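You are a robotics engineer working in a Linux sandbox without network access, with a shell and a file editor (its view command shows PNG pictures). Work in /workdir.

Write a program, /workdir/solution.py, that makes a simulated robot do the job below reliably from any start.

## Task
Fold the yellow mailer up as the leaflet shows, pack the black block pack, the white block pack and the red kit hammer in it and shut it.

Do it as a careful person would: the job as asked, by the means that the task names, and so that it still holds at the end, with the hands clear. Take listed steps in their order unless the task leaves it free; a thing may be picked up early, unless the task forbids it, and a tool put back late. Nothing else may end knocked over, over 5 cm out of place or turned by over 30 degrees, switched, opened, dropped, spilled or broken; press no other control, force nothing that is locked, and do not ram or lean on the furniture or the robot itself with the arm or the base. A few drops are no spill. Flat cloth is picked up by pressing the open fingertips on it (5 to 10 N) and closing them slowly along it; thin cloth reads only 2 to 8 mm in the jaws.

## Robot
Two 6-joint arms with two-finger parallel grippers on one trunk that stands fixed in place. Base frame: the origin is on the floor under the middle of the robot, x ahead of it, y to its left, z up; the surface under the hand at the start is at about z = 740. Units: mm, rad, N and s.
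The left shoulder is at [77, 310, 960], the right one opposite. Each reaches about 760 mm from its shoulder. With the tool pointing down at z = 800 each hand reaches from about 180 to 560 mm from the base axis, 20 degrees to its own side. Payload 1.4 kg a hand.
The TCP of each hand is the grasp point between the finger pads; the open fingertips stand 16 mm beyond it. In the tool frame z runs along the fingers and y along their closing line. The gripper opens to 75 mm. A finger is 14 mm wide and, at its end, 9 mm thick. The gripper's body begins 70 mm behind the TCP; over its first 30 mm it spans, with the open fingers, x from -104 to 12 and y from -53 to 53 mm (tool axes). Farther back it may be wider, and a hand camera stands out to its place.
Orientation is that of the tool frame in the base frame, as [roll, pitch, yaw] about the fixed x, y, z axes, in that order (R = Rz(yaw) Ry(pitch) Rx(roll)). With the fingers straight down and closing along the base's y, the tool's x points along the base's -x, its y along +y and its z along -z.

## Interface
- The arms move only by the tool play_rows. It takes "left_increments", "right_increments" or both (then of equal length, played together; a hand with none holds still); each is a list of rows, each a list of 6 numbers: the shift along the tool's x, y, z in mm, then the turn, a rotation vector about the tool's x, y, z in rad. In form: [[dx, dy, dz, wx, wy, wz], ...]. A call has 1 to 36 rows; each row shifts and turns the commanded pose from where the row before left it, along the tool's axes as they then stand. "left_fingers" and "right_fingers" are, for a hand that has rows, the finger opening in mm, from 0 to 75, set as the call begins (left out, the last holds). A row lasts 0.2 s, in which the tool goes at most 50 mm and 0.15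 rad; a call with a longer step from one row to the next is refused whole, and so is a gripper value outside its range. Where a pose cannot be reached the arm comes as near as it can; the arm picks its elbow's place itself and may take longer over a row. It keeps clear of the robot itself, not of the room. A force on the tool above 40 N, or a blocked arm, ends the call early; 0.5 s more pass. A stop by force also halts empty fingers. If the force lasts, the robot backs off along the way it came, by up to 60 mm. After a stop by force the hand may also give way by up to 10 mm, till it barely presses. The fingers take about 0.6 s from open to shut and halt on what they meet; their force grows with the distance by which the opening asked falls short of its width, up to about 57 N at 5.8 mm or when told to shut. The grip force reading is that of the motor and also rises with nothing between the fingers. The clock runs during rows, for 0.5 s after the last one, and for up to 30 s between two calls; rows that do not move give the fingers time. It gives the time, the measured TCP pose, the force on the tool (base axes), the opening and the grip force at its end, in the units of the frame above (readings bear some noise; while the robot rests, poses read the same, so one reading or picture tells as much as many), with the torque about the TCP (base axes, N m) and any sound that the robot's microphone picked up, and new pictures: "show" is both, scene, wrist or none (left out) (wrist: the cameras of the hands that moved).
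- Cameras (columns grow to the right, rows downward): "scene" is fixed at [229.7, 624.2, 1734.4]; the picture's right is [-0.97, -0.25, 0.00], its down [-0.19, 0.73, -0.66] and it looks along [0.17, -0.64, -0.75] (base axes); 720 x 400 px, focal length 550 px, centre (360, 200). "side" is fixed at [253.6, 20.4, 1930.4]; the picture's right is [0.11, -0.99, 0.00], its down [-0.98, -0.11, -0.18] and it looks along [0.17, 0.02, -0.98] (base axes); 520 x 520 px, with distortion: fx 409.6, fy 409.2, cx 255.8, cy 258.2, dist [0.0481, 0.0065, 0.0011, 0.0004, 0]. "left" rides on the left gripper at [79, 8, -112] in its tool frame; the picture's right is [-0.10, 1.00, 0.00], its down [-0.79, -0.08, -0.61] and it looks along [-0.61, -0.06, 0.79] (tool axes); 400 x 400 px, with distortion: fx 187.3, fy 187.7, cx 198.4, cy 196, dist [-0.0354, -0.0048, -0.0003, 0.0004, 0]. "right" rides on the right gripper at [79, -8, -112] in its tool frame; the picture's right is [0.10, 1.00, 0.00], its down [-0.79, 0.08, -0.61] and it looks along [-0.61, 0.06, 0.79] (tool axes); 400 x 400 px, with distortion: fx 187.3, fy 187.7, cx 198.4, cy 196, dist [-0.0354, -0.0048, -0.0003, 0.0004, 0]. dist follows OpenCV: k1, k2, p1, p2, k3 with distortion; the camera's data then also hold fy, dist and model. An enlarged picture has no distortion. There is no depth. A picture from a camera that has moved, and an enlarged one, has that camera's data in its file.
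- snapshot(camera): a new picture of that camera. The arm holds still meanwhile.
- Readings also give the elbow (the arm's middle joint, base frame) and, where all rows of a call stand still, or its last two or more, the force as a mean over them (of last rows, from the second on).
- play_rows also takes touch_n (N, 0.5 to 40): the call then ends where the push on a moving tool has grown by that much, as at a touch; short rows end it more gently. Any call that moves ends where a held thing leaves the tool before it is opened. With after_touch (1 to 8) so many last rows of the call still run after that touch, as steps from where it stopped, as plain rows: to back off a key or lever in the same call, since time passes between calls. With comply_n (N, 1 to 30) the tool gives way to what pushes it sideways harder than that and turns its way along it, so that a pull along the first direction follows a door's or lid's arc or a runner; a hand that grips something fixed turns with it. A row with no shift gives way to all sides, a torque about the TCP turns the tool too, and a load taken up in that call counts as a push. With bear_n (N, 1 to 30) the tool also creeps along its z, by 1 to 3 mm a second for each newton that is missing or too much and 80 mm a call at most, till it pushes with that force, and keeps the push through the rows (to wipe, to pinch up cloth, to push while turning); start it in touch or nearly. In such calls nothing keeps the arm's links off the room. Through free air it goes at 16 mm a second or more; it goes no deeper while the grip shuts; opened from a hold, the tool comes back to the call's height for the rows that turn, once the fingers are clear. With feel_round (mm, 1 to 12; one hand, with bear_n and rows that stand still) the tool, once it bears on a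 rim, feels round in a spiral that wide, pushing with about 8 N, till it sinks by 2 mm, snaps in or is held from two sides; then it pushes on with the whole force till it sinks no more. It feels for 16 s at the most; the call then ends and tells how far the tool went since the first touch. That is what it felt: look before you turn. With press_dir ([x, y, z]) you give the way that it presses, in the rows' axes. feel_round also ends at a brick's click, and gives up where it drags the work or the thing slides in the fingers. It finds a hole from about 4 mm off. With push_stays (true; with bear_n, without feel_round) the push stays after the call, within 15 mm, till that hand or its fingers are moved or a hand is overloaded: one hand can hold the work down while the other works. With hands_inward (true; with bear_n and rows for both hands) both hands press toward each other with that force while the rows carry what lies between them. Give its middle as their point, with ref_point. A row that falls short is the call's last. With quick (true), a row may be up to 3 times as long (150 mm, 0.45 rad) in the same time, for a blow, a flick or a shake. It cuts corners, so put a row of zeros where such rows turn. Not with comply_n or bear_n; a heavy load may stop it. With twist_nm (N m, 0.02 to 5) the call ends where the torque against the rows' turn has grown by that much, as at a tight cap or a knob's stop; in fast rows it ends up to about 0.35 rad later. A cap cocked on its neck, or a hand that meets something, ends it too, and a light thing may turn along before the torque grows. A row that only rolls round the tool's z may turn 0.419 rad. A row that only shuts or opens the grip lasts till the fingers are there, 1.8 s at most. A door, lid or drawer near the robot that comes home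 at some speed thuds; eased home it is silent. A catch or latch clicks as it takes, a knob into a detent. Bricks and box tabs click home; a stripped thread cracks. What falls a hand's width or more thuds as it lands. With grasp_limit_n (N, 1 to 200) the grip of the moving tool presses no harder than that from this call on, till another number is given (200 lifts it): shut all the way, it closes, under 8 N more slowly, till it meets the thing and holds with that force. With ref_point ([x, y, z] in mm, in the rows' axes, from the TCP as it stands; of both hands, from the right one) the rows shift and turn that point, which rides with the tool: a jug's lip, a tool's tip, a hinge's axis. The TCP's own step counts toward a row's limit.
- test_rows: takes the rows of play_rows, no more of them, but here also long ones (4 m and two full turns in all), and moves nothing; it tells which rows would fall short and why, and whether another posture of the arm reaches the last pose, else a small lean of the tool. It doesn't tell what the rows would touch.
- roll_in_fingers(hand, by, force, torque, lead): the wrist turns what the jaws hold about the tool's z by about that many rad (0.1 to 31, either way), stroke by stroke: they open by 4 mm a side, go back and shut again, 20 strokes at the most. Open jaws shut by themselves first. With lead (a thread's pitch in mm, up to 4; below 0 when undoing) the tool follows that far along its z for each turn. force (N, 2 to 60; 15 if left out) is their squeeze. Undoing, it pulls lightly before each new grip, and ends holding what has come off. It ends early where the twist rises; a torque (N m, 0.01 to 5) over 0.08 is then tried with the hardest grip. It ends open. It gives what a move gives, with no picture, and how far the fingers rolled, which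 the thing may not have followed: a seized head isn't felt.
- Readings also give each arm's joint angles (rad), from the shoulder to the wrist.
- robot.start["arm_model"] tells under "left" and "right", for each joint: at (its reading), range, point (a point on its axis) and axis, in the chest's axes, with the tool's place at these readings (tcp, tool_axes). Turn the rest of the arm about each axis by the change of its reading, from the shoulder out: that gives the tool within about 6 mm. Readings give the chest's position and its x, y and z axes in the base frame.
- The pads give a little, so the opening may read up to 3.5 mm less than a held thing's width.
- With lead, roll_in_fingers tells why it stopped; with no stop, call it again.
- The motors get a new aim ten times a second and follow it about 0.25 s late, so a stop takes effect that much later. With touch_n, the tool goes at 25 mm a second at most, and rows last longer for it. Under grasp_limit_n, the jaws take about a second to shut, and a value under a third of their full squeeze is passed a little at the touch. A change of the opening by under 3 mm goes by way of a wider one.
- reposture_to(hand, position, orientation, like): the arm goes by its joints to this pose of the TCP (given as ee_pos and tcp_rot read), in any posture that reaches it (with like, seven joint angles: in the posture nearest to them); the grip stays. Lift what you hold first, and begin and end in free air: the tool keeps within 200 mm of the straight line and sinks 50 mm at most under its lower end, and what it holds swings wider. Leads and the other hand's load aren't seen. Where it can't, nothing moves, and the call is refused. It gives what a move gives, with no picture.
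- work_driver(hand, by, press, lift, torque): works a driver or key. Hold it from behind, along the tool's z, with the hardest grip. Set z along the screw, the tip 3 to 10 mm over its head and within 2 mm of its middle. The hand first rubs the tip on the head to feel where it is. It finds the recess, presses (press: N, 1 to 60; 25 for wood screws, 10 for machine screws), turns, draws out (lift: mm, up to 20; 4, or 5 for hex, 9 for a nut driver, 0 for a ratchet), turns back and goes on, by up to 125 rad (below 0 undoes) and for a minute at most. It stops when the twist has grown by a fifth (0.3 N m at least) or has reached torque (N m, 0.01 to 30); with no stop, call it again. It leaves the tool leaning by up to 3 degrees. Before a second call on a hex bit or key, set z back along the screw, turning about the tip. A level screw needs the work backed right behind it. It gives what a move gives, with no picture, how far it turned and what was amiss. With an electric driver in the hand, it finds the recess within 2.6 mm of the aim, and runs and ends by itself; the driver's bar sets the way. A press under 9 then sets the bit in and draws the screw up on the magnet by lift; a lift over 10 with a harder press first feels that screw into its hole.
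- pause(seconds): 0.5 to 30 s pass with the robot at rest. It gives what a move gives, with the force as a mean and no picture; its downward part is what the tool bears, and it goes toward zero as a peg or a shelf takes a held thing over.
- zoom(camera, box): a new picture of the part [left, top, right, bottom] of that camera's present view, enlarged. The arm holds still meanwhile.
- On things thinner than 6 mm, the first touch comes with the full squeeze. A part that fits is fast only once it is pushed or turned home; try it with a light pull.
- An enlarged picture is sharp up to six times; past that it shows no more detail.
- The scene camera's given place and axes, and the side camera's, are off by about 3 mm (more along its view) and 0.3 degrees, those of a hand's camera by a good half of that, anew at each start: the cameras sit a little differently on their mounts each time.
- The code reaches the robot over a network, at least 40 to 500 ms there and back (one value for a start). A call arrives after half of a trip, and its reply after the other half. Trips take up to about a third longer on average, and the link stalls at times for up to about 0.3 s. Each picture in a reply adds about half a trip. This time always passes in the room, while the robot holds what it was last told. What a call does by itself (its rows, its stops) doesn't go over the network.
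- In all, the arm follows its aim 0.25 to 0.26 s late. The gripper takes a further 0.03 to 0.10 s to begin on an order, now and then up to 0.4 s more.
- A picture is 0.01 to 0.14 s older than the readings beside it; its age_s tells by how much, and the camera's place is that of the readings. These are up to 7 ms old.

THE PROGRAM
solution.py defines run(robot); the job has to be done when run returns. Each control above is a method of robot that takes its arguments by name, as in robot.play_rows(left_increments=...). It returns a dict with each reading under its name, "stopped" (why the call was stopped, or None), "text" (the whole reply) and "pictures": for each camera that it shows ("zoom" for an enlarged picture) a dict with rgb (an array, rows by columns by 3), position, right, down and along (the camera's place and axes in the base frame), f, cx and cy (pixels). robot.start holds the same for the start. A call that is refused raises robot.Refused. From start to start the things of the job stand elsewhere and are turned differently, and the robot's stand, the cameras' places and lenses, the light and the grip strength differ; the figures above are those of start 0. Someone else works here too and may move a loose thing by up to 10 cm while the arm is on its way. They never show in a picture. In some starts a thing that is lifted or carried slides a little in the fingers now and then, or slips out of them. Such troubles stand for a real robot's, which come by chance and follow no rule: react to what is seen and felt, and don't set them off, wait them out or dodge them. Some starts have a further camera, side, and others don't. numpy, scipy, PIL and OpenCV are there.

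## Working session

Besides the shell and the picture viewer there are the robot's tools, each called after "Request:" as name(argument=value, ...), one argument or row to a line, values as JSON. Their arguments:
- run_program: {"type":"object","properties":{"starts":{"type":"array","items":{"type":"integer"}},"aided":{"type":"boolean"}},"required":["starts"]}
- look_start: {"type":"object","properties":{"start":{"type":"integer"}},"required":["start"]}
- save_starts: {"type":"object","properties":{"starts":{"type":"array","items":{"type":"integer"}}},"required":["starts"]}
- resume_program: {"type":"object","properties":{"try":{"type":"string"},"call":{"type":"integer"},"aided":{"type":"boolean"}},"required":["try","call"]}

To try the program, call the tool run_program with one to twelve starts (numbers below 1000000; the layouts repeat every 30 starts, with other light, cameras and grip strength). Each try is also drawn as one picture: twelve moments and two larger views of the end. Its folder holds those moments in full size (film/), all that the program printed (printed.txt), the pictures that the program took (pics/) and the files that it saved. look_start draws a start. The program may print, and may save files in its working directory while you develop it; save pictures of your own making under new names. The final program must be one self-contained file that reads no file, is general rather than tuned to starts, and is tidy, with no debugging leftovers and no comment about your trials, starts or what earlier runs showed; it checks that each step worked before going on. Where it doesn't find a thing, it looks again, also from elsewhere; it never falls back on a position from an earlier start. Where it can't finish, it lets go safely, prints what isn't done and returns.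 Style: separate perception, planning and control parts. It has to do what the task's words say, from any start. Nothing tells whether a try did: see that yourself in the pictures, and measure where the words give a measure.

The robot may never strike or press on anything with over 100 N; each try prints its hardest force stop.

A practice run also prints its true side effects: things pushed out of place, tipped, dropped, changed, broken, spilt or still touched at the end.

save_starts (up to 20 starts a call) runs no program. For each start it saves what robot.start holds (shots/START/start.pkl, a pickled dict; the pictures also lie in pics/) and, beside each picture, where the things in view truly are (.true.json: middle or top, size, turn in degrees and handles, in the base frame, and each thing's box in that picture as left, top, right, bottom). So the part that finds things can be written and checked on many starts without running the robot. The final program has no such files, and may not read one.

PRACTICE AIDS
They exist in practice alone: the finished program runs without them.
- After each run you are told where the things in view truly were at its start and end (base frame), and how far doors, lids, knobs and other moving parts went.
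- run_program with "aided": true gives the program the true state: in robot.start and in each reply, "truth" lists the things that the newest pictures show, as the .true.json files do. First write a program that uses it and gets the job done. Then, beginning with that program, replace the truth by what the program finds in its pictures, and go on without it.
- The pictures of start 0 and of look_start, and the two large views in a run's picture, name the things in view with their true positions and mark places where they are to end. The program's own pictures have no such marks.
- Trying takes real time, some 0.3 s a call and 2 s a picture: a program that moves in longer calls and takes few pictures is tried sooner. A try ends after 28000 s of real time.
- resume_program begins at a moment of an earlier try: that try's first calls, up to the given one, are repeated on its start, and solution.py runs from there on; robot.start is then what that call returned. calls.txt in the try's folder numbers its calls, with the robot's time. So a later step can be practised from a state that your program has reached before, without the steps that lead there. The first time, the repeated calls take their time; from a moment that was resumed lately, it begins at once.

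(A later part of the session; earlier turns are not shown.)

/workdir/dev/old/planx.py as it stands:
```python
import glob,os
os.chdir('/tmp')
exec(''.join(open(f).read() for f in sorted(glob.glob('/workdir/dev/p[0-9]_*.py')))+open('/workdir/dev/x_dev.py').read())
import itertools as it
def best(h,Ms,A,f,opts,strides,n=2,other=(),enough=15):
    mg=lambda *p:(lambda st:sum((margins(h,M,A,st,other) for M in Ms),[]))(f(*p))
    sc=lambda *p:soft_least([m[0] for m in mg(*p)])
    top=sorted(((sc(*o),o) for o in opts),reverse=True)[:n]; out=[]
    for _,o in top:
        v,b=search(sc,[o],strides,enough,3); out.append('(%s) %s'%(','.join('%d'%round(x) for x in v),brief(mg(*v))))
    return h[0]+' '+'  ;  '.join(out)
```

```bash
cd /workdir/dev; cat p6_arms.py p7_bench.py
```

```text
# ---------------------------------------------------------------- control

class Trouble(Exception):
    """A step did not go as planned."""


class Arms:
    """Moves the fingertips along true poses in the base frame, allowing for the arms' errors and softness."""

    def __init__(self, robot, errors):
        self.robot, self.reply, self.errors, self.heard = robot, robot.start, errors, ""
        self.command = {hand: read_tip(self.reply, hand) for hand in HANDS}
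        self.load = {hand: NO_LOAD for hand in HANDS}
        self.adrift = set()

    def call(self, control, **arguments):
        try:
            reply = getattr(self.robot, control)(**arguments)
        except self.robot.Refused as refusal:
            raise Trouble(str(refusal)) from refusal
        if "time" in reply:
            self.reply = reply
            self.heard += "".join(line for line in reply["text"].splitlines() if line.startswith("heard"))
        return reply

    def joints(self, hand):
        return read_joints(self.reply, hand)

    def tip(self, hand):
        return self.errors[hand].true_tip(self.joints(hand))

    def width(self, hand):
        return self.reply[hand + "_width"]

    def balls(self, hand):
        return arm_balls(hand, self.joints(hand) + self.errors[hand].zeros, self.width(hand))

    def view(self, camera, picture):
        """A picture that was taken just now, made ready for measuring."""
        arms = np.vstack([arm_balls(hand, self.joints(hand), self.width(hand)) if hand == camera else self.balls(hand)
                          for hand in HANDS])
        if camera not in HANDS:
            return View(picture, arms)
        view = View(picture, arms, camera, self.joints(camera), read_tip(self.reply, camera))
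        view.camera = self.errors[camera].true_camera(view.joints, view.mount)
        return view

    def snapshot(self, camera):
        return self.view(camera, self.call("snapshot", camera=camera)["pictures"][camera])

    def aim(self, hand):
        """The true pose that the hand is told to hold, less the lead that makes its load."""
        joints = solve_joints(hand, self.command[hand])[0]
        bend = np.zeros(6)
        for _ in range(3):
            bend = joint_bends(hand, joints - bend + self.errors[hand].zeros, self.load[hand])
        return self.errors[hand].true_tip(joints - bend)

    def shortfall(self, hand, direction):
        """The further force along a direction that would bring the fingertips level with their aim."""
        return direction @ (self.aim(hand) - self.tip(hand))[:3, 3] / (direction @ compliance(hand, self.joints(hand)) @ direction)

    def follow(self, paths, pace=10, least=1, **options):
        """Play ways, given in the base frame, for one hand or for both in step; raises Trouble where the robot stops."""
        last, poses = [Way(self.aim(hand), self.load[hand]) for hand in paths], {hand: [] for hand in paths}
        for ways in zip(*paths.values()):
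            strides = np.max([(*gap(a.pose, b.pose), np.linalg.norm(b.load[:3] - a.load[:3])) for a, b in zip(last, ways)], 0)
            count = int(np.ceil(max(*strides / (pace, 6.5, 2), 0.1)))
            for hand, a, b in zip(paths, last, ways):
                for share in np.arange(1, count + 1) / count:
                    joints = self.errors[hand].motor_joints(blend(a.pose, b.pose, share), a.load + share * (b.load - a.load))
                    poses[hand].append(forward(hand, joints))
                self.load[hand] = b.load
            last = ways
        self.send({hand: rows + rows[-1:] * (least - len(rows)) for hand, rows in poses.items()}, **options)

    def send(self, poses, **options):
        count = max(map(len, poses.values()))
        for first in range(0, count, 36):
            increments, ends = {}, {}
            for hand, row_poses in poses.items():
                chain = [self.command[hand], *row_poses[first:first + 36]]
                changes = [TIP @ inverse(a) @ b @ inverse(TIP) for a, b in zip(chain, chain[1:])]
                increments[hand + "_increments"] = [[float(x) for x in (*change[:3, 3], *rotvec(change))] for change in changes]
                ends[hand] = chain[-1]
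            reply = self.call("play_rows", **increments, **options)
            self.command.update(ends)
            if reply["stopped"] or "out of reach" in reply["text"]:
                self.adrift.update(poses)
            if reply["stopped"]:
                for hand in poses:
                    self.command[hand], self.load[hand] = read_tip(reply, hand), NO_LOAD
                raise Trouble(reply["stopped"])

    def realign(self, hand):
        """In free air: where the robot's commanded pose may have parted from the one kept here, make them one again."""
        distance, angle = gap(self.command[hand], read_tip(self.reply, hand))
        if hand in self.adrift or distance > 9 or angle > 3:
            if distance > 25:
                self.command[hand] = read_tip(self.reply, hand)
            pose = self.command[hand] @ inverse(TIP)
            self.call("reposture_to", hand=hand, position=pose[:3, 3].tolist(), like=list(self.reply[hand + "_joint angles"]),
                      orientation=Rotation.from_matrix(pose[:3, :3]).as_euler("xyz").tolist())
            self.adrift.discard(hand)

    def play(self, place, **steps):
        """Carry out a step, planned in the frame `place`, for one hand or one for each, and check how it ends."""
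        options, paths = {}, {}
        for hand, step in steps.items():
            paths[hand] = [Way(place @ way.pose, move_wrench(place, way.load)) for way in step.ways]
            if step.fingers is not None:
                options[hand + "_fingers"] = float(step.fingers)
            if step.grip:
                options["grasp_limit_n"] = step.grip
        self.follow(paths, min(step.pace for step in steps.values()), max(step.rows for step in steps.values()), **options)
        for hand, step in steps.items():
            if step.holds and not step.holds[0] < self.width(hand) < step.holds[1]:
                raise Trouble(f"the {hand} fingers do not hold what they should")
            if gap(self.aim(hand), self.tip(hand))[0] > step.slack:
                raise Trouble(f"the {hand} hand is held back")
            if step.hold:
                self.call("pause", seconds=step.hold)

    def glide(self, hand, stations, opening=None):
        """Go through free air by the joints, past stations given as true poses."""
        joints, poses = solve_joints(hand, self.command[hand])[0], []
        for station in stations:
            target = self.errors[hand].motor_joints(station, NO_LOAD)
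            fine = [forward(hand, q) for q in np.linspace(joints, target, 9)]
            strides = np.array([gap(a, b) for a, b in zip(fine, fine[1:])]).max(0) * 8
            count = int(np.ceil(max(strides[0] / 35, strides[1] / 7.5, 0.1)))
            poses += [forward(hand, q) for q in np.linspace(joints, target, count + 1)[1:]]
            joints = target
        self.load[hand] = NO_LOAD
        self.send({hand: poses}, **({} if opening is None else {hand + "_fingers": float(opening)}))
        self.realign(hand)


# ---------------------------------------------------------------- control: two hands at one mailer

OTHER = {"left": "right", "right": "left"}
PARK = {"left": frame(rot_y(-10) @ DOWN, (330, 360, 980)), "right": frame(rot_y(-10) @ DOWN, (330, -500, 980))}
TABLE_POINTS = np.array([(x, y) for x in (350, 530) for y in (-260, -80, 100, 280, 420)])


class Bench:
    """Joins what is seen, planned and done: it keeps the picture of the mailer true while the hands work on it."""

    def __init__(self, robot):
        self.sight = Sight()
        self.arms = Arms(robot, self.sight.errors)
        self.first_views = [self.arms.view(*entry) for entry in robot.start["pictures"].items()]
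        self.mounts = {view.hand: view.mount for view in self.first_views}
        self.fixed_cameras = [name for name in robot.start["pictures"] if name not in HANDS]
        self.clutter, self.holder, self.worked, self.lying = None, None, set(), {}

    @property
    def place(self):
        return self.sight.place

    @property
    def angles(self):
        return self.sight.angles

    def expect(self, angles):
        """Note the angles that creases should have by now; those that change will be measured with more care."""
        self.worked.update(name for name, angle in angles.items() if abs(angle - self.angles[name]) > 4)
        self.sight.angles = {**self.angles, **angles}

    def room(self, hand):
        return Room(self.sight.errors[hand], self.place, self.angles, self.clutter, self.arms.balls(OTHER[hand]))

    def go(self, hand, pose, opening=None, cargo=NO_BALLS):
        if gap(self.arms.aim(hand), pose) < (1, 1) and opening is None:
            return
        stations = self.room(hand).route(self.arms.aim(hand), pose, max(self.arms.width(hand), opening or 0), cargo)
        if stations is None:
            raise Trouble(f"the {hand} hand finds no free way")
        self.arms.glide(hand, stations, opening)

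    def park(self, hand):
        if self.holder == hand:
            self.release(hand)
        self.go(hand, PARK[hand])

    def plan(self, room, make, seeds, strides, enough=8):
        """The steps that `make` gives for the values, near some seeds, that leave room enough."""
        steps = make(*search(lambda *values: room.score(make(*values)), seeds, strides, enough)[0])
        least, what, step = min(room.margins(steps))
        if least < -4:
            raise Trouble(f"the {room.hand} hand has no room for '{step}' because of {what}")
        return steps

    def play(self, **steps):
        for way in (way for step in steps.values() for way in step.ways if way.angles):
            self.expect(way.angles)
        self.arms.play(self.place, **steps)

    def perform(self, hand, steps, approach=True):
        if approach:
            self.go(hand, self.place @ steps[0].ways[0].pose, steps[0].fingers)
        for step in steps:
            self.play(**{hand: step})

    def attempt(self, hand, make, seeds, strides, enough=8):
        self.perform(hand, self.plan(self.room(hand), make, seeds, strides, enough))

    def steer(self, lead, direction, limits, extra=0.0, **steps):
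        """Play steps in short stretches, and let one hand push harder along a direction for as long as it lags."""
        for first in [*range(0, len(steps[lead].ways), 3), -1]:
            parts = {hand: Step(step.name, step.ways[first:][:3]) for hand, step in steps.items()}
            along = direction(parts[lead].ways[-1].angles)
            parts[lead].ways = [Way(way.pose, way.load + wrench(extra * along, way.pose[:3, 3]), way.angles)
                                for way in parts[lead].ways]
            self.play(**parts)
            extra = np.clip(extra + 0.8 * self.arms.shortfall(lead, self.place[:3, :3] @ along), *limits)
        return extra

    def stance(self, hand):
        """Where a hand is told to be and what it puts on, in the mailer's frame."""
        return Way(inverse(self.place) @ self.arms.aim(hand), move_wrench(inverse(self.place), self.arms.load[hand]))

    def hold(self, hand, to):
        """Hold the box down by its front wall, with that wall at this angle."""
        if self.holder != hand:
            self.park(OTHER[hand])
            self.attempt(hand, partial(hold_front_wall, self.angles, hand, to), [(32,)], (3,), 5)
            self.holder, pose = hand, self.stance(hand).pose
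            self.play(**{hand: Step("press", [Way(pose, pressing(5, pose[:3, 3]))], holds=ON_CARD)})

    def carry(self, hand, target):
        """Slide the mailer to another place by the panel that a hand holds."""
        stance, grip = self.stance(hand), inverse(self.place) @ self.arms.tip(hand)
        moves = [blend(np.eye(4), inverse(self.place) @ target, share) for share in np.linspace(0, 1, 8)]
        shift = (moves[-1] @ stance.pose - stance.pose)[:3, 3]
        pull = (1.2 - 0.3 * stance.load[2]) * shift / max(np.linalg.norm(shift), 15)
        ways = [Way(move @ stance.pose, move_wrench(move, stance.load)) for move in moves]
        ways = [Way(way.pose, way.load + wrench(pull, way.pose[:3, 3])) for way in ways[1:]] + ways[-1:]
        try:
            self.play(**{hand: Step("carry", ways, holds=(0.5, 12))})
        finally:
            self.sight.place = on_table(self.arms.tip(hand) @ inverse(grip))

    def release(self, hand, opening=50):
        self.holder = None
        self.perform(hand, let_go(self.stance(hand), opening), approach=False)

    def lift_off(self, hand):
        pose = self.stance(hand).pose
        self.play(**{hand: Step("off", [Way(shifted(pose, z * UP)) for z in (0, 12, 60)])})

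    def withdraw(self):
        """After trouble: stop pushing, let go, and take both hands away from the mailer."""
        self.expect({name: max(self.sight.measured[name], set_angle(self.angles[name])) for name in self.worked})
        for hand in sorted(HANDS, key=lambda hand: hand == self.holder):
            if self.room(hand).clearance(solve_joints(hand, self.arms.aim(hand)[None])[0], self.arms.width(hand)) < 12:
                with suppress(Trouble):
                    width = self.arms.width(hand)
                    self.arms.follow({hand: [Way(self.arms.tip(hand))]}, least=3,
                                     **{hand + "_fingers": min(75.0, width + 25 * (width > 0.5))})
                    self.arms.follow({hand: [Way(pose) for pose in self.room(hand).way_out(self.arms.aim(hand), self.arms.width(hand))]})
            with suppress(Trouble):
                self.go(hand, PARK[hand])
        self.holder = None

    def picture_from(self, hand, pose):
        self.go(hand, pose, 75)
        return self.arms.snapshot(hand)

    def view_over(self, point):
        """A picture from the left hand that looks down on a point."""
        pose = overhead_view(self.room("left"), self.mounts["left"], self.arms.aim("left"), np.array(point))
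        if pose is None:
            raise Trouble("the left hand cannot look there")
        return self.picture_from("left", pose)

    def spot(self, name):
        """Find an item: where it lay last, or else anywhere on the table."""
        item, last = ITEMS[name], self.lying[name][:2, 3]
        for middle in [last, *sorted(TABLE_POINTS, key=lambda point: np.linalg.norm(point - last))]:
            with suppress(Trouble):
                pose, fit = item.find(self.view_over((*middle, BOARD)), BOARD, middle, 130)
                if fit > 0.7 * item.sure and np.linalg.norm(pose[:2, 3] - middle) > 40:
                    pose, fit = item.find(self.view_over(pose[:3, 3]), BOARD, pose[:2, 3], 40)
                if fit > item.sure:
                    self.lying[name] = pose
                    return pose
        raise Trouble(f"the {name} is not to be found")

    def look(self, hand, count=2):
        """Measure the mailer's place and creases with a hand's camera; look for it farther off if it is not where expected."""
        for shift in (0, 60, 150):
            if shift:
                views = views + [self.arms.snapshot(camera) for camera in self.fixed_cameras]
                self.sight.place = locate(views, self.place, self.angles, shift, shift / 3)
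            expected = self.sight.loosened(self.worked)
            poses = telling_views(self.room(hand), self.mounts[hand], self.arms.aim(hand), expected.mailer_variance(), count)
            views = [self.picture_from(hand, pose) for pose in poses]
            if views and self.sight.measure(views, self.worked):
                self.worked = set()
                return
        raise Trouble("the mailer cannot be made out")
```

```bash
cd /workdir/dev; cat p8_job.py
```

```text
# ---------------------------------------------------------------- the job

class Unfinished(Exception):
    """A part of the job that could not be done."""


class Job(Bench):
    """The leaflet's steps, then the packing, then the lid. Each step is measured, and tried again if it falls short."""

    post = None
    low = 24

    def stages(self):
        return {
            "finding the mailer": self.survey,
            "bringing the blank into reach": self.fetch_blank,
            "folding up the front wall": self.fold_front_wall,
            "folding up the back wall": self.fold_back_wall,
            **{f"folding the {side} ears in": partial(self.fold_ears, side) for side in ("right", "left")},
            **{f"rolling the {side} wall into its slots": partial(self.fold_flap, side) for side in ("left", "right")},
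            **{"packing the " + name: partial(self.pack, name) for name in ITEMS},
            "folding the lid's wings and tuck": self.fold_lid,
            "shutting the lid": self.shut,
        }

    def achieve(self, done, action, hand, tries=6):
        """Act until the goal is met; `hand` looks at the outcome each time."""
        for _ in range(tries):
            if done():
                return
            try:
                action()
                self.look(hand)
            except Trouble as trouble:
                self.recover(trouble, hand)
        if not done():
            raise Unfinished

    def recover(self, trouble, hand):
        print("Trouble:", trouble)
        self.withdraw()
        try:
            self.look(hand, 3)
        except Trouble:
            self.park(hand)
            self.look(OTHER[hand], 3)

    def fold(self, name, least, action, hand):
        self.achieve(lambda: self.angles[name] >= least, action, hand)

    def rooms_at(self, place, work, carrier=None):
        """The room left to the card on its way to a place, and to the hands in their work there."""
        grip = self.stance(carrier).pose if carrier else None
        margins = [margin for hand, angles, steps in work
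                   for margin in self.room(hand).changed(place=place, arm=NO_BALLS, angles=angles).margins(steps)]
        return [room for room, *_ in margins] + [self.room(carrier or "right").sliding(place, grip)]

    def best_place(self, seeds, work, carrier=None, strides=(16, 16, 4)):
        """A place near one of the seeds where the card stands free and there is room for the hands' work."""
        def score(*values):
            astray = np.linalg.norm((np.array(seeds) - values) * (1, 0.5, 5), axis=1).min()
            return min(soft_least(self.rooms_at(table_place(*values), work, carrier)), 4) - 0.04 * astray

        return table_place(*search(score, seeds, strides, 4, rounds=3)[0])

    def survey(self):
        """Find the blank, learn the arms' errors from pictures of it, and map what else is on the table."""
        views = list(self.first_views)
        for hand, stations in (("right", (15, -30)), ("left", (15, 45))):
            for swing in stations:
                self.arms.glide(hand, [station(hand, swing, 320, 1030, 18)])
                views.append(self.arms.snapshot(hand))
            self.arms.glide(hand, [PARK[hand]])
        self.sight.find_blank(views, 240, 60)
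        over_board = views[-2:]
        self.clutter = Clutter(views, self.place)
        for hand in ("right", "left"):
            for pose in varied_views(self.room(hand), self.mounts[hand], 13):
                with suppress(Trouble):
                    views.append(self.picture_from(hand, pose))
                    self.sight.learn(views[-1])
            self.park(hand)
        self.sight.anchor()
        for view in views:
            self.sight.aim_camera(view)
        self.clutter = Clutter(views, self.place)
        for name, item in ITEMS.items():
            self.lying[name] = max((item.find(view, BOARD, (470, 200), 230) for view in over_board), key=lambda found: found[1])[0]

    def span_ear(self, angles, side=-15):
        return span(dict(angles, **{BACK_EAR: 0}), BACK_EAR, -35, side, 1, 62)

    def stand_ear(self, angles, side=-15):
        return stand_up(angles, BACK_EAR, -28, side, 1, 0.5, 20)

    def wall_work(self):
        """The main steps of folding both walls, for judging a place."""
        flat = dict(self.angles, **{BACK_EAR: 45, "back": min(self.angles["back"], 32)})
        lifted, stood, raised = (dict(flat, front=angle) for angle in (16, 48, 84))
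        return [("right", flat, span(dict(flat, front=0), "front", 30, -15, -1, 42)[1:4]),
                ("right", lifted, stand_up(lifted, "front", 30, 15, 1, 3)),
                ("left", stood, raise_front_wall(stood, -50, 35, -1)[1:-1]),
                ("left", raised, raise_back_wall(raised, 26)[1:-2])]

    def fetch_blank(self):
        """Bring the blank to where the left hand can swing both walls: by a fingertip first, then by an ear."""
        def ear_work():
            raised = dict(self.angles, **{BACK_EAR: 26})
            return [("right", self.angles, self.span_ear(self.angles)), ("right", raised, self.stand_ear(raised))]

        def lift_ear():
            if min(self.rooms_at(self.place, ear_work())[:-1]) < 4:
                yaw = heading(self.place)
                target = self.best_place([(*self.place[:2, 3], yaw), (335, -255, yaw)], ear_work(), strides=(16, 16, 0))
                shift = apply(inverse(self.place), target[:3, 3])
                self.attempt("right", lambda tilt: drag(shift, self.place[:3, :3].T @ rot_y(-tilt) @ DOWN), [(0,)], (5,))
                self.sight.place = target
                self.look("right")
            self.attempt("right", partial(self.span_ear, self.angles), [(-15,)], (6,))

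        def carry_by_ear():
            self.attempt("right", partial(self.stand_ear, self.angles), [(-15,)], (8,))
            target = self.best_place(WALL_PLACES, self.wall_work(), "right")
            if min(self.rooms_at(target, self.wall_work(), "right")) < 0:
                ready = dict(self.angles, **{BACK_EAR: 48})
                target = self.best_place([(340, -250, 16), (325, -230, 10)], [("left", ready, lift_back_wall(ready, 20))], "right")
            self.carry("right", target)
            self.release("right")
            self.expect({BACK_EAR: 49})
            self.park("right")

        def carry_by_wall():
            self.attempt("left", partial(lift_back_wall, self.angles), [(20,)], (6,), 6)
            self.carry("left", self.best_place(WALL_PLACES, self.wall_work(), "left"))
            self.release("left")
            self.expect({"back": 29, BACK_EAR: 39})

        def in_reach():
            return min(self.rooms_at(self.place, self.wall_work())[:-1]) > -4

        self.fold(BACK_EAR, 14, lift_ear, "right")
        self.fold(BACK_EAR, 36, carry_by_ear, "left")
        self.achieve(in_reach, carry_by_wall, "left")

    def fold_front_wall(self):
        def lift():
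            self.park("left")
            self.attempt("right", lambda along, side: span(dict(self.angles, front=0), "front", along, side, -1, 42, 5), [(45, -15)], (5, 6))
            self.expect({"front": 18})

        def stand():
            self.park("left")
            self.attempt("right", lambda along, side: stand_up(self.angles, "front", along, side, 1, 3), [(45, 15)], (5, 6))
            self.release("right")
            self.expect({"front": 49})
            self.park("right")

        def swing_over():
            self.attempt("left", lambda along, side: raise_front_wall(self.angles, along, side, -1), [(-50, 35)], (6, 5), 6)
            self.release("left")
            self.expect({"front": 86, "left front ear": -13, "right front ear": -13})

        self.fold("front", 9, lift, "right")
        self.fold("front", 36, stand, "left")
        self.fold("front", 72, swing_over, "left")

    def fold_back_wall(self):
        def swing_over():
            angles = self.angles
            steps = self.plan(self.room("left").changed(arm=NO_BALLS), partial(raise_back_wall, angles), [(26,)], (4,), 6)
            *there, further, ease, home = steps
            right = self.room("right").changed(arm=swept("left", self.place, there))
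            pin = self.plan(right, lambda u, v, *lean: staying(press_on(angles, (u, v, CARD), leaning(*lean), 50, 9), there),
                            [(0, -215, -138, 20, 0)], (10, 10, 16, 8, 20))
            self.perform("right", pin[:-1])
            self.perform("left", there)
            self.lift_off("right")
            folded = self.angles
            over, touch, lean, off = self.plan(self.room("right"), lambda *lean: lean_on_wall(folded, leaning(*lean)),
                                               [(-110, 20, roll) for roll in (0, 90, -90, 180)], (16, 8, 20), 6)
            self.perform("right", [over, touch])
            self.play(right=lean, left=further)
            self.play(right=off, left=ease)
            self.expect({"lid": 0})
            self.park("right")
            self.perform("left", [home], approach=False)
            self.release("left")
            self.expect({"back": 89, "lid": 0, "right back ear": -22})
            self.worked.update(("left wing", "right wing"))

        self.fold("back", 77, swing_over, "left")

    def take_to(self, holder, seed, work, to):
        """Have a hand hold the box at a place near the seed that suits the other hand's work."""
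        if self.holder != holder or self.post != seed:
            self.hold(holder, to)
            target = self.best_place([seed], work(), holder)
            if max(gap(self.place, target) / np.array([6, 2])) > 1:
                self.carry(holder, target)
            self.post = seed
            self.look(OTHER[holder])

    def hold_for(self, side):
        """Have the other hand hold the box while this side is worked on, at a place that suits the next flap to roll."""
        flap = "right" if self.sight.locked else "left"

        def work():
            ready = dict(self.angles, **{f"{flap} {end} ear": 85 for end in ("front", "back")})
            held = hold_front_wall(ready, OTHER[flap], 88)[-1].ways[-1].pose
            return [(flap, ready, roll_wall(ready, flap, 0, 24, -8)),
                    (OTHER[flap], ready, [Step("tip", [Way(held), Way(tipping(flap) @ held)], None, 3, touch=("front",))])]

        self.take_to(OTHER[side], FLAP_PLACES[flap], work, 88 if flap == "left" else 91)

    def fold_ears(self, side):
        s = SIGN[side]

        def push(name):
            def steps(a, b, c, d, e, f):
                return push_round(self.angles, name, (s * a, b, s * c), (s * d, e, s * f), most, 48, self.low if "back" in name else 24, SETTING)

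            self.hold_for(side)
            most = 146 if "back" in name or self.angles[name] > 50 else 138
            self.attempt(side, steps, EAR_SEEDS[PANELS[name].parent], (16, 8, 20) * 2, 6)
            self.expect({name: 84})

        for name in (f"{side} front ear", f"{side} back ear"):
            self.fold(name, 76, partial(push, name), side)

    def fold_flap(self, side):
        """Roll one side's flap over its ears, and press the tabs home."""
        s, holder = SIGN[side], OTHER[side]
        flap = [f"{side} {part}" for part in ("outer", "top", "inner")]
        self.arms.heard = ""

        def right_wall(least):
            if self.angles["back"] < least:
                self.attempt(side, lambda a, b, c: right_back_wall(self.angles, side, leaning(s * a, b, s * c)),
                             [(90, 43, 70), (98, 80, 80)], (16, 8, 20), 3)
                self.expect({"back": 86})

        def roll():
            self.hold_for(side)
            self.fold_ears(side)
            right_wall(81)
            steps = self.plan(self.room(side), partial(roll_wall, self.angles, side), [(0, 24, -8)], (0, 4, 0), 3)
            level = self.stance(holder)
            self.play(**{holder: Step("tip", [Way(level.pose), Way(tipping(side) @ level.pose)], pace=6, holds=ON_CARD)})
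            self.perform(side, steps[:2])
            self.play(**{holder: Step("level", [Way(level.pose), level], pace=6, holds=ON_CARD)})
            self.perform(side, steps[2:], approach=False)
            listen()

        def latch():
            self.hold_for(side)
            right_wall(87)
            self.attempt(side, lambda tilt: press_rim(self.angles, side, tilt, -10), [(28,)], (4,), 3)
            listen()

        def listen():
            if self.arms.heard.count("click") >= 2:
                locked = {f"{side} front ear": 90, f"{side} back ear": 90, **dict(zip(flap, (90, 84, 96)))}
                self.expect(locked)
                self.sight.locked = self.sight.locked | set(locked)
            return flap[0] in self.sight.locked

        def rolled():
            return self.angles[flap[0]] > 75 and sum(self.angles[name] for name in flap) > 240

        self.achieve(listen, lambda: latch() if rolled() else roll(), side)

    def pack(self, name):
        """Pick an item up with the left hand and lay it in the box."""
        item = ITEMS[name]

        def slot(flip, item=item):
            return item.slot @ frame(rot_z(180 * flip))

        def laying(pitch, flip, item=item):
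            return put_down(item, slot(flip, item) @ grip_on(item, pitch, flip))

        def make_way():
            if self.holder:
                work = [("left", self.angles, laying(30, 0, other)) for other in ITEMS.values()]
                clear = min(-90, *(pose[1, 3] - 220 for pose in self.lying.values()))
                self.carry(self.holder, self.best_place([(380, clear, -18)], work, self.holder, (12, 4, 4)))
                self.park(self.holder)
                self.park("right")
                self.look("left")

        def fetch():
            pose = self.spot(name)
            local = inverse(self.place) @ pose
            others = [item_balls(ITEMS[other], self.lying[other]) for other in ITEMS if other != name]
            room = self.room("left").changed(things=np.vstack(others))
            (pitch, flip, lean), margin = search(lambda *grip: room.score(pick_up(item, local, *grip) + laying(*grip[:2])),
                                                 [(pitch, flip, 0) for pitch in (18, 31) for flip in (0, 1)], (3, 0, 2), 5)
            steps = pick_up(item, local, pitch, flip, lean)
            if min(room.reach(self.place @ step.ways[0].pose) for step in steps) < 4:
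                way_round = np.sign(pose[:2, 1] @ ((60, 300) - pose[:2, 3]))
                self.perform("left", self.plan(room, lambda *lean: pull_nearer(item, local, way_round, *lean, 40), [(34, 180)], (4, 15), 5))
                return None
            self.perform("left", self.plan(room, lambda: steps + laying(pitch, flip), [()], ())[:1])
            again, fit = item.find(self.arms.snapshot("left"), BOARD, pose[:2, 3], 40)
            if fit < 0.6 * item.sure or abs((inverse(pose) @ again)[1, 3]) > 7 or abs(sin(heading(again) - heading(pose))) > 0.2:
                return None
            self.perform("left", steps[1:], approach=False)
            return pitch, flip

        def lay(pitch, flip):
            grip = grip_on(item, pitch, flip)
            over = self.place @ laying(pitch, flip)[0].ways[0].pose
            self.go("left", over, cargo=item_balls(item, inverse(grip)))
            held = self.arms.tip("left") @ inverse(grip)
            seen, fit = item.find(self.arms.snapshot("left"), held[2, 3], held[:2, 3], 25)
            slid = (inverse(held) @ seen)[0, 3] * (fit > 0.6 * item.sure)
            self.perform("left", put_down(item, slot(flip) @ shifted(grip, (-slid, 0, 0))), approach=False)

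        def transfer():
            make_way()
            grip = fetch()
            if grip:
                lay(*grip)
                self.lying[name] = self.place @ slot(grip[1])

        def packed():
            if np.linalg.norm((self.lying[name] - self.place)[:2, 3]) > 100:
                return False
            level = TABLE + item.slot[2, 3]
            pose, fit = item.find(self.view_over((*self.place[:2, 3], level)), level, self.place[:2, 3], 80)
            return fit > 0.7 * item.sure and (abs(apply(inverse(self.place) @ pose, item.outline)[:, :2]) < (68, 102)).all()

        self.achieve(packed, transfer, "left")

    def fold_lid(self):
        def wing_steps(angles, side, lean=70, pitch=0):
            return fold_wing(angles, side, lean, pitch, 65)

        def hold(side):
            self.take_to(OTHER[side], (400, -90, 0), lambda: [(side, self.angles, wing_steps(self.angles, side, 64))], 91)

        def wing(side):
            hold(side)
            self.attempt(side, partial(wing_steps, self.angles, side), [(70, 0), (59, 2)], (8, 10), 3)

        def tuck():
            hold("left")
            to = max(28, self.angles["tuck"] + 6)
            self.attempt("left", lambda side: crease_tuck(self.angles, 65, side, 1, 88, -10, to), [(-30,)], (6,), 4)

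        for side in ("right", "left"):
            self.fold(f"{side} wing", 88, partial(wing, side), side)
        self.fold("tuck", 42, tuck, "left")

    def shut(self):
        def lead_in():
            if self.holder:
                self.carry(self.holder, table_place(395, -95, 0))
                self.park(self.holder)
                self.look("left")
            angles = dict(self.angles, back=90.5)
            left = self.plan(self.room("left").changed(arm=NO_BALLS), lambda *lean: push_tuck(angles, lean[:3], lean[3:], 0),
                             [(104, 43, -110, 160, 30, -80)], (16, 8, 20) * 2, 5)
            right = self.plan(self.room("right").changed(arm=swept("left", self.place, left[2:])),
                              lambda *lean: steady_lid(angles, leaning(*lean), 0), [(-82, 47, -80), (-74, 37, 0)], (16, 8, 20), 6)
            self.perform("left", left[:1])
            self.steer("left", lambda state: -UP, (-0.5, 3), left=left[1])
            self.perform("right", right[:2])
            extra = 0
            for index in (2, 3):
                extra = self.steer("right", lambda state: crease_frames(state)["lid"][:3, 2], (-2, 4), extra, left=left[index], right=right[index])
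            self.play(left=left[4], right=right[4])
            self.lift_off("right")
            self.park("right")

        def press():
            self.attempt("left", lambda *lean: press_lid(self.angles, leaning(*lean), 0), [(130, 25, 90), (130, 25, -90)], (16, 8, 20), 6)

        self.fold("lid", 58, lead_in, "left")
        self.fold("lid", 86, press, "left")


FLAP_PLACES = {"left": (400, -255, -10), "right": (400, -150, -10)}
WALL_PLACES = [(410, -260, 28), (410, -290, 28), (405, -235, 28)]
EAR_SEEDS = {"front": [(110, 20, 15, 74, 30, 0), (116, 46, 240, 74, 45, 180), (100, 30, 180, 90, 45, 180), (100, 5, 0, 74, 30, 0)],
             "back": [(100, 42, 95, 110, 72, 90), (88, 24, 68, 118, 72, 90), (110, 41, 75, 118, 56, 90), (116, 34, 30, 174, 18, 80)]}
```

```bash
cd /workdir/dev; cat x_dev.py planx.py mk.sh mocks.sh; ls
```

```text
# ---------------------------------------------------------------- dev harness
import pickle,sys,os,time,traceback
np.set_printoptions(precision=1,suppress=True,linewidth=200)
LOG=open('log.txt','w')
def log(*a): print(*a,file=LOG,flush=True)
def brief(o,n=2): return ' | '.join('%d %s@%s'%x for x in sorted(o)[:n])
def short(n): return ''.join(w[0] for w in n.split()) if ' ' in n else n[0].upper()
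def pl(p): return '(%.0f,%.0f,%.1f)'%(p[0,3],p[1,3],heading(p))
class DevArms(Arms):
    n=0
    def call(s,control,**k):
        s.n+=1; r=super().call(control,**k)
        if 'time' in r:
            for l in r['text'].split('\n'):
                if not l.startswith(('stops so far','time:','left_','right_','chest ','left joints allow','right joints allow')): log('   TEXT',s.n,l[:170])
        if control=='reposture_to': log('   REALIGN',s.n,k['hand'])
        if 'truth' in r: s.truth={t['name']:t for t in r['truth']}; s.seen.update(s.truth)
        return r
    def view(s,camera,picture):
        v=super().view(camera,picture)
        v.raw=(picture,np.vstack([arm_balls(h,s.joints(h),s.width(h)) if h==camera else s.balls(h) for h in HANDS]),v.hand,v.joints,read_tip(s.reply,camera) if v.hand else np.eye(4))
        return v
def _find(s,view,ground,middle,reach,f=Item.find):
    pose,fit=f(s,view,ground,middle,reach); n=[k for k,v in ITEMS.items() if v is s][0]; t=DevArms.me.seen.get(n); e=''
    if t: e='true (%.0f,%.0f,%.0f,%.0f)'%(*t['centre'],t['yaw'])
    log('  find',n[:5],pl(pose),'z%.0f fit %.2f'%(ground,fit),e); pickle.dump((view.raw,view.camera,n,ground,middle,reach,t),open(f'find{DevArms.me.n}{n[0]}.pkl','wb')); return pose,fit
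Item.find=_find
BaseArms=Arms; Arms=DevArms
def true_state(T):
    out={}
    for n in CREASES:
        for k,t in T.items():
            if 'now' in t and k.endswith('mailer '+{'front':'front wall','back':'back wall','tuck':'tuck flap'}.get(n,n.replace('outer','outer wall').replace('top','wall top').replace('inner','inner wall').replace('wing','lid wing'))): out[n]=t['now']
    m=T.get('yellow mailer'); M=table_place(*m['centre'][:2],m['yaw']+90) if m else None
    if 'lid' not in out and M is not None and 'back' in out:
        for k,t in T.items():
            if 'lid wing' in k:
                a=M[:3,:3].T@t['axis']; g=np.degrees(np.arctan2(a[2],a[0]))-out['back']; out['lid']=(g+60)%180-60
    return M,out
def plain(S): return {k:v for k,v in vars(S).items() if k not in('measure','errors')}|{'angles':dict(S.angles),'ev':{h:S.errors[h].values for h in HANDS}}
def unplain(S,d): vars(S).update(d); S.errors.update({h:ArmErrors(h,v) for h,v in d['ev'].items()}); return S
class Dev(Job):
    fix=True; verbose=1
    def __init__(s,robot):
        DevArms.seen={}; super().__init__(robot); DevArms.me=s.arms; s.gauge=None; s.looks=0; s.t0=time.process_time(); s.stage=0
        m=s.sight.measure
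    def save(s,name):
        a={k:v for k,v in vars(s.arms).items() if k not in('robot','errors')}; a['reply']=dict(a['reply'],pictures={})
        pickle.dump(({k:v for k,v in vars(s).items() if k not in('arms','first_views','survey_views','sight','clutter')},plain(s.sight),s.clutter and vars(s.clutter),a),open(f's{s.arms.n}.pkl','wb'))
    def load(s,path):
        j,si,c,a=pickle.load(open('/workdir/runs/'+path+'.pkl','rb')); vars(s).update(j); unplain(s.sight,si)
        s.clutter=Clutter.__new__(Clutter); vars(s.clutter).update(c); vars(s.arms).update(a); s.t0=time.process_time()
    def plan(s,room,make,seeds,strides,enough=8):
        t=time.process_time(); v,b=search(lambda *v:room.score(make(*v)),seeds,strides,enough); m=room.margins(make(*v))
        if min(m)[0]<4 or s.verbose>1: log('  plan',room.hand[0],np.round(v),brief(m),'%.1fs'%(time.process_time()-t))
        return super().plan(room,make,[v],np.multiply(strides,0),enough)
    def best_place(s,seeds,work,carrier=None,strides=(16,16,4)):
        t=time.process_time(); p=super().best_place(seeds,work,carrier,strides); r=s.rooms_at(p,work,carrier)
        log('  place',pl(p),'slide %.0f'%r[-1],brief([m for h,a,st in work for m in s.room(h).changed(place=p,arm=NO_BALLS,angles=a).margins(st)]) if min(r[:-1])<4 else '','%.1fs'%(time.process_time()-t)); return p
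    def play(s,**steps):
        try: super().play(**steps)
        finally:
            for h,st in steps.items():
                t=inverse(s.place)@s.arms.tip(h); g=inverse(s.place)@s.arms.aim(h); e=t[:3,3]-g[:3,3]
                if s.verbose>1 or np.linalg.norm(e)>12: log('   ',s.arms.n,st.name,h[0],np.round(t[:3,3]).astype(int),'err',np.round(e).astype(int),'%.0fdeg'%gap(t,g)[1],'w',s.arms.width(h),s.changes())
    def changes(s):
        M,A=true_state(getattr(s.arms,'truth',{})); old=vars(s).setdefault('told',{}); new={n:a for n,a in A.items() if abs(a-old.get(n,0))>2}; old.update(new)
        txt=' '.join('%s=%.0f'%(short(n),a) for n,a in new.items())
        if M is not None and s.gauge is not None:
            d=inverse(s.place)@s.gauge@M
            if gap(d,old.get('M',np.eye(4)))>(3,0) or gap(d,old.get('M',np.eye(4)))[1]>1.5: txt+=' M%s'%pl(d); old['M']=d
        return txt
    def compare(s):
        M,A=true_state(s.arms.seen); txt=''
        if M is not None:
            if s.gauge is None: s.gauge=s.place@inverse(M); log('  gauge',(s.place-M)[:3,3],'%.1f'%heading(s.gauge))
            M=on_table(s.gauge@M); d=inverse(M)@s.place; txt='d%s'%pl(d)
            if s.fix and (np.linalg.norm(d[:2,3])>22 or abs(heading(d))>5): s.sight.place=M; txt+=' FIXED'
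        for n in CREASES:
            a=s.angles[n]; new=abs(a-s.shown.get(n,0))>3 if hasattr(s,'shown') else False; off=n in A and abs(a-A[n])>3
            if new or off: txt+=' %s=%.0f'%(short(n),a)+('[%.0f]'%A[n] if n in A else '')
            if n in A and s.fix and abs(a-A[n])>12 and n.split()[-1] not in('top','inner'): s.sight.angles[n]=A[n]; txt+='!'
        s.shown=dict(s.angles); return txt,M,A
    def look(s,hand,count=2):
        got=[]; sight=s.sight
        def measure(views,worked):
            pre=plain(sight); t=time.process_time(); ok=Sight.measure(sight,views,worked); got.append((pre,[v.raw for v in views],set(worked),time.process_time()-t)); return ok
        sight.measure=measure; s.arms.seen={}
        try: super().look(hand,count)
        finally:
            del sight.measure; txt,M,A=s.compare()
            if got: pickle.dump((got,M,A),open(f'look{s.arms.n}.pkl','wb')); log(s.arms.n,'t%d'%s.arms.reply['time'],'look',hand[0],pl(s.place),'%.2f'%getattr(sight,'share',0),'x%d'%len(got) if len(got)>1 else '',txt)
            s.save('s')
    def survey(s):
        super().survey(); log(s.arms.n,'survey',pl(s.place),'back',s.clutter.back,s.compare()[0]); log('  items',[(pl(p),[t['centre'][:2] for k,t in s.arms.seen.items() if k==n]) for n,p in s.lying.items()])
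    def recover(s,trouble,hand):
        log(s.arms.n,'TROUBLE',trouble); s.zoom(); super().recover(trouble,hand)
    def zoom(s,cams=('scene','side'),p=(0,0,50),size=420):
        for v,cam in zip([v for v in s.first_views if not v.hand],s.fixed_cameras):
            if cam in cams:
                q=apply(s.place,p); uv=v.pixels(q); r=size/2*v.picture['f']/np.linalg.norm(q-v.camera[:3,3]); H,W=v.card.shape; rx=r*W/H
                with suppress(Exception): s.arms.call('zoom',camera=cam,box=[int(max(0,uv[0]-rx)),int(max(0,uv[1]-r)),int(min(W,uv[0]+rx)),int(min(H,uv[1]+r))])
    def work(s,first=None,last=99):
        for i,(name,stage) in enumerate(s.stages().items()):
            if (s.stage if first is None else first)<=i<=last:
                s.stage=i; s.save('s'); log('==',i,name,'call',s.arms.n,'t%d'%s.arms.reply['time'],'cpu%d'%(time.process_time()-s.t0))
                try: stage()
                except Exception as e:
                    log('FAILED',repr(e),'' if isinstance(e,(Unfinished,ZeroDivisionError)) else traceback.format_exc()[-700:]); s.zoom(); return
        s.stage=last+1; s.save('s'); log('== end call',s.arms.n,'t%d'%s.arms.reply['time'],'cpu%d'%(time.process_time()-s.t0))
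import glob,os,pickle,time,sys,json
os.chdir('/tmp')
exec(''.join(open(f).read() for f in sorted(glob.glob('/workdir/dev/p[0-9]_*.py'))))
np.set_printoptions(precision=1,suppress=True,linewidth=200)
def MM(x,y,yaw): return frame(rot_z(yaw),(x,y,740))
def brief(o,n=2): return ' | '.join('%d %s@%s'%x for x in sorted(o)[:n])
def draw(S,v,k=1):
    im=cv2.resize((v.picture['rgb']*(.6+.4*v.clear[...,None])).astype(np.uint8),None,fx=k,fy=k,interpolation=cv2.INTER_CUBIC)
    c=Contours(panel_poses(S.place,S.angles),v.camera[:3,3]); c.project(v); o,p=c.find(v,3)
    for uv,f,s,oo,pp,g in zip(c.pixels,c.free,c.shown,o,p,c.gain):
        if s: cv2.circle(im,[int(x) for x in (uv+.5)*k],1,((0,160,0) if f else (0,0,255)) if pp>(.1 if f else .06) and abs(oo)<2*np.hypot(.5/g,.7) else (255,0,0),-1)
    return im
def sheet(ims,cols,name='/workdir/pics/m.png'):
    ims=ims+[0*ims[0]]*(-len(ims)%cols); cv2.imwrite(name,np.vstack([np.hstack(ims[i:i+cols]) for i in range(0,len(ims),cols)])[...,::-1])
def load_survey(run):
    raw,T,G=pickle.load(open(f'/workdir/runs/{run}/survey.pkl','rb')); return [View(*r) for r in raw],T,G
def short(n): return ''.join(w[0] for w in n.split()) if ' ' in n else n[0].upper()
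def unplain(d):
    S=Sight(); vars(S).update(d); S.angles=dict(S.angles); S.errors={h:ArmErrors(h,v) for h,v in d['ev'].items()}; return S
def load_look(f,i=0):
    got,M,A=pickle.load(open(f,'rb')); pre,raw,worked,_=got[i]
    return unplain(pre),[View(*r) for r in raw],worked,M,A
def looks(*runs): return [f for r in runs for f in sorted(glob.glob(f'/workdir/runs/{r}/look*.pkl'),key=lambda f:(f.split('/')[-2],int(f.split('look')[-1][:-4])))]
class Rb: pass
def job(run,call):
    """A Job restored from a saved state, for planning offline."""
    j,si,c,a=pickle.load(open(f'/workdir/runs/{run}/s{call}.pkl','rb')); J=Job.__new__(Job); vars(J).update(j); J.sight=unplain(si)
    J.clutter=Clutter.__new__(Clutter); vars(J.clutter).update(c); J.arms=Arms.__new__(Arms); vars(J.arms).update(a); J.arms.errors=J.sight.errors; return J
def profile(room,step,every=1):
    for w in step.ways[::every]:
        j=solve_joints(room.hand,(room.place@w.pose)[None])[0]; b=arm_balls(room.hand,j,step.width); bl=moved_balls(inverse(room.place),b)[0]; fr=crease_frames(w.angles or room.angles)
        g=sorted(((p.distance(apply(inverse(fr[n]),bl[:,:3]))-bl[:,3]).min(),short(n),(p.distance(apply(inverse(fr[n]),bl[:,:3]))-bl[:,3]).argmin()) for n,p in PANELS.items() if n not in step.touch)[:2]
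        yield w,' '.join('%s %.0f #%d'%(n,d,i) for d,n,i in g)+' table %.0f clut %.0f reach %.0f'%((bl[:,2]-bl[:,3]).min(),room.clutter.gap(b),room.reach(room.place@w.pose))
#!/bin/bash
cd /workdir; cat dev/p[0-9]_*.py dev/x_dev.py - > solution.py
#!/bin/bash
export OMP_NUM_THREADS=1; cd /workdir/dev
python3 mock.py 0 1 2 3 4 5 6 7 8 9 > /tmp/a.txt & python3 mock.py 10 11 12 13 14 15 16 17 18 19 > /tmp/b.txt; wait
cat /tmp/a.txt /tmp/b.txt | grep -v '^==\|^start\|^FAILED Zero' | sed -E 's/ [0-9.]+s$//; s/ \| .*//; s/ +/ /g; s/the arm.s //; s/\.0\)/)/' | awk '/^####/{printf "\n%s:",$3;next} /plan/&&!/\] -/{next} {printf "%s;",$0}' | cut -c1-${1:-420}
__pycache__
base0.py
calib1.pkl
calib1.py
calib2.py
calib3.py
cam.py
geo.py
mk.sh
mock.py
mocks.sh
mont.py
old
p0_geometry.py
p1_card.py
p2_sight.py
p3_things.py
p4_room.py
p5_moves.py
p6_arms.py
p7_bench.py
p8_job.py
planx.py
show.sh
sub.py
x_dev.py
x_exp.py
```

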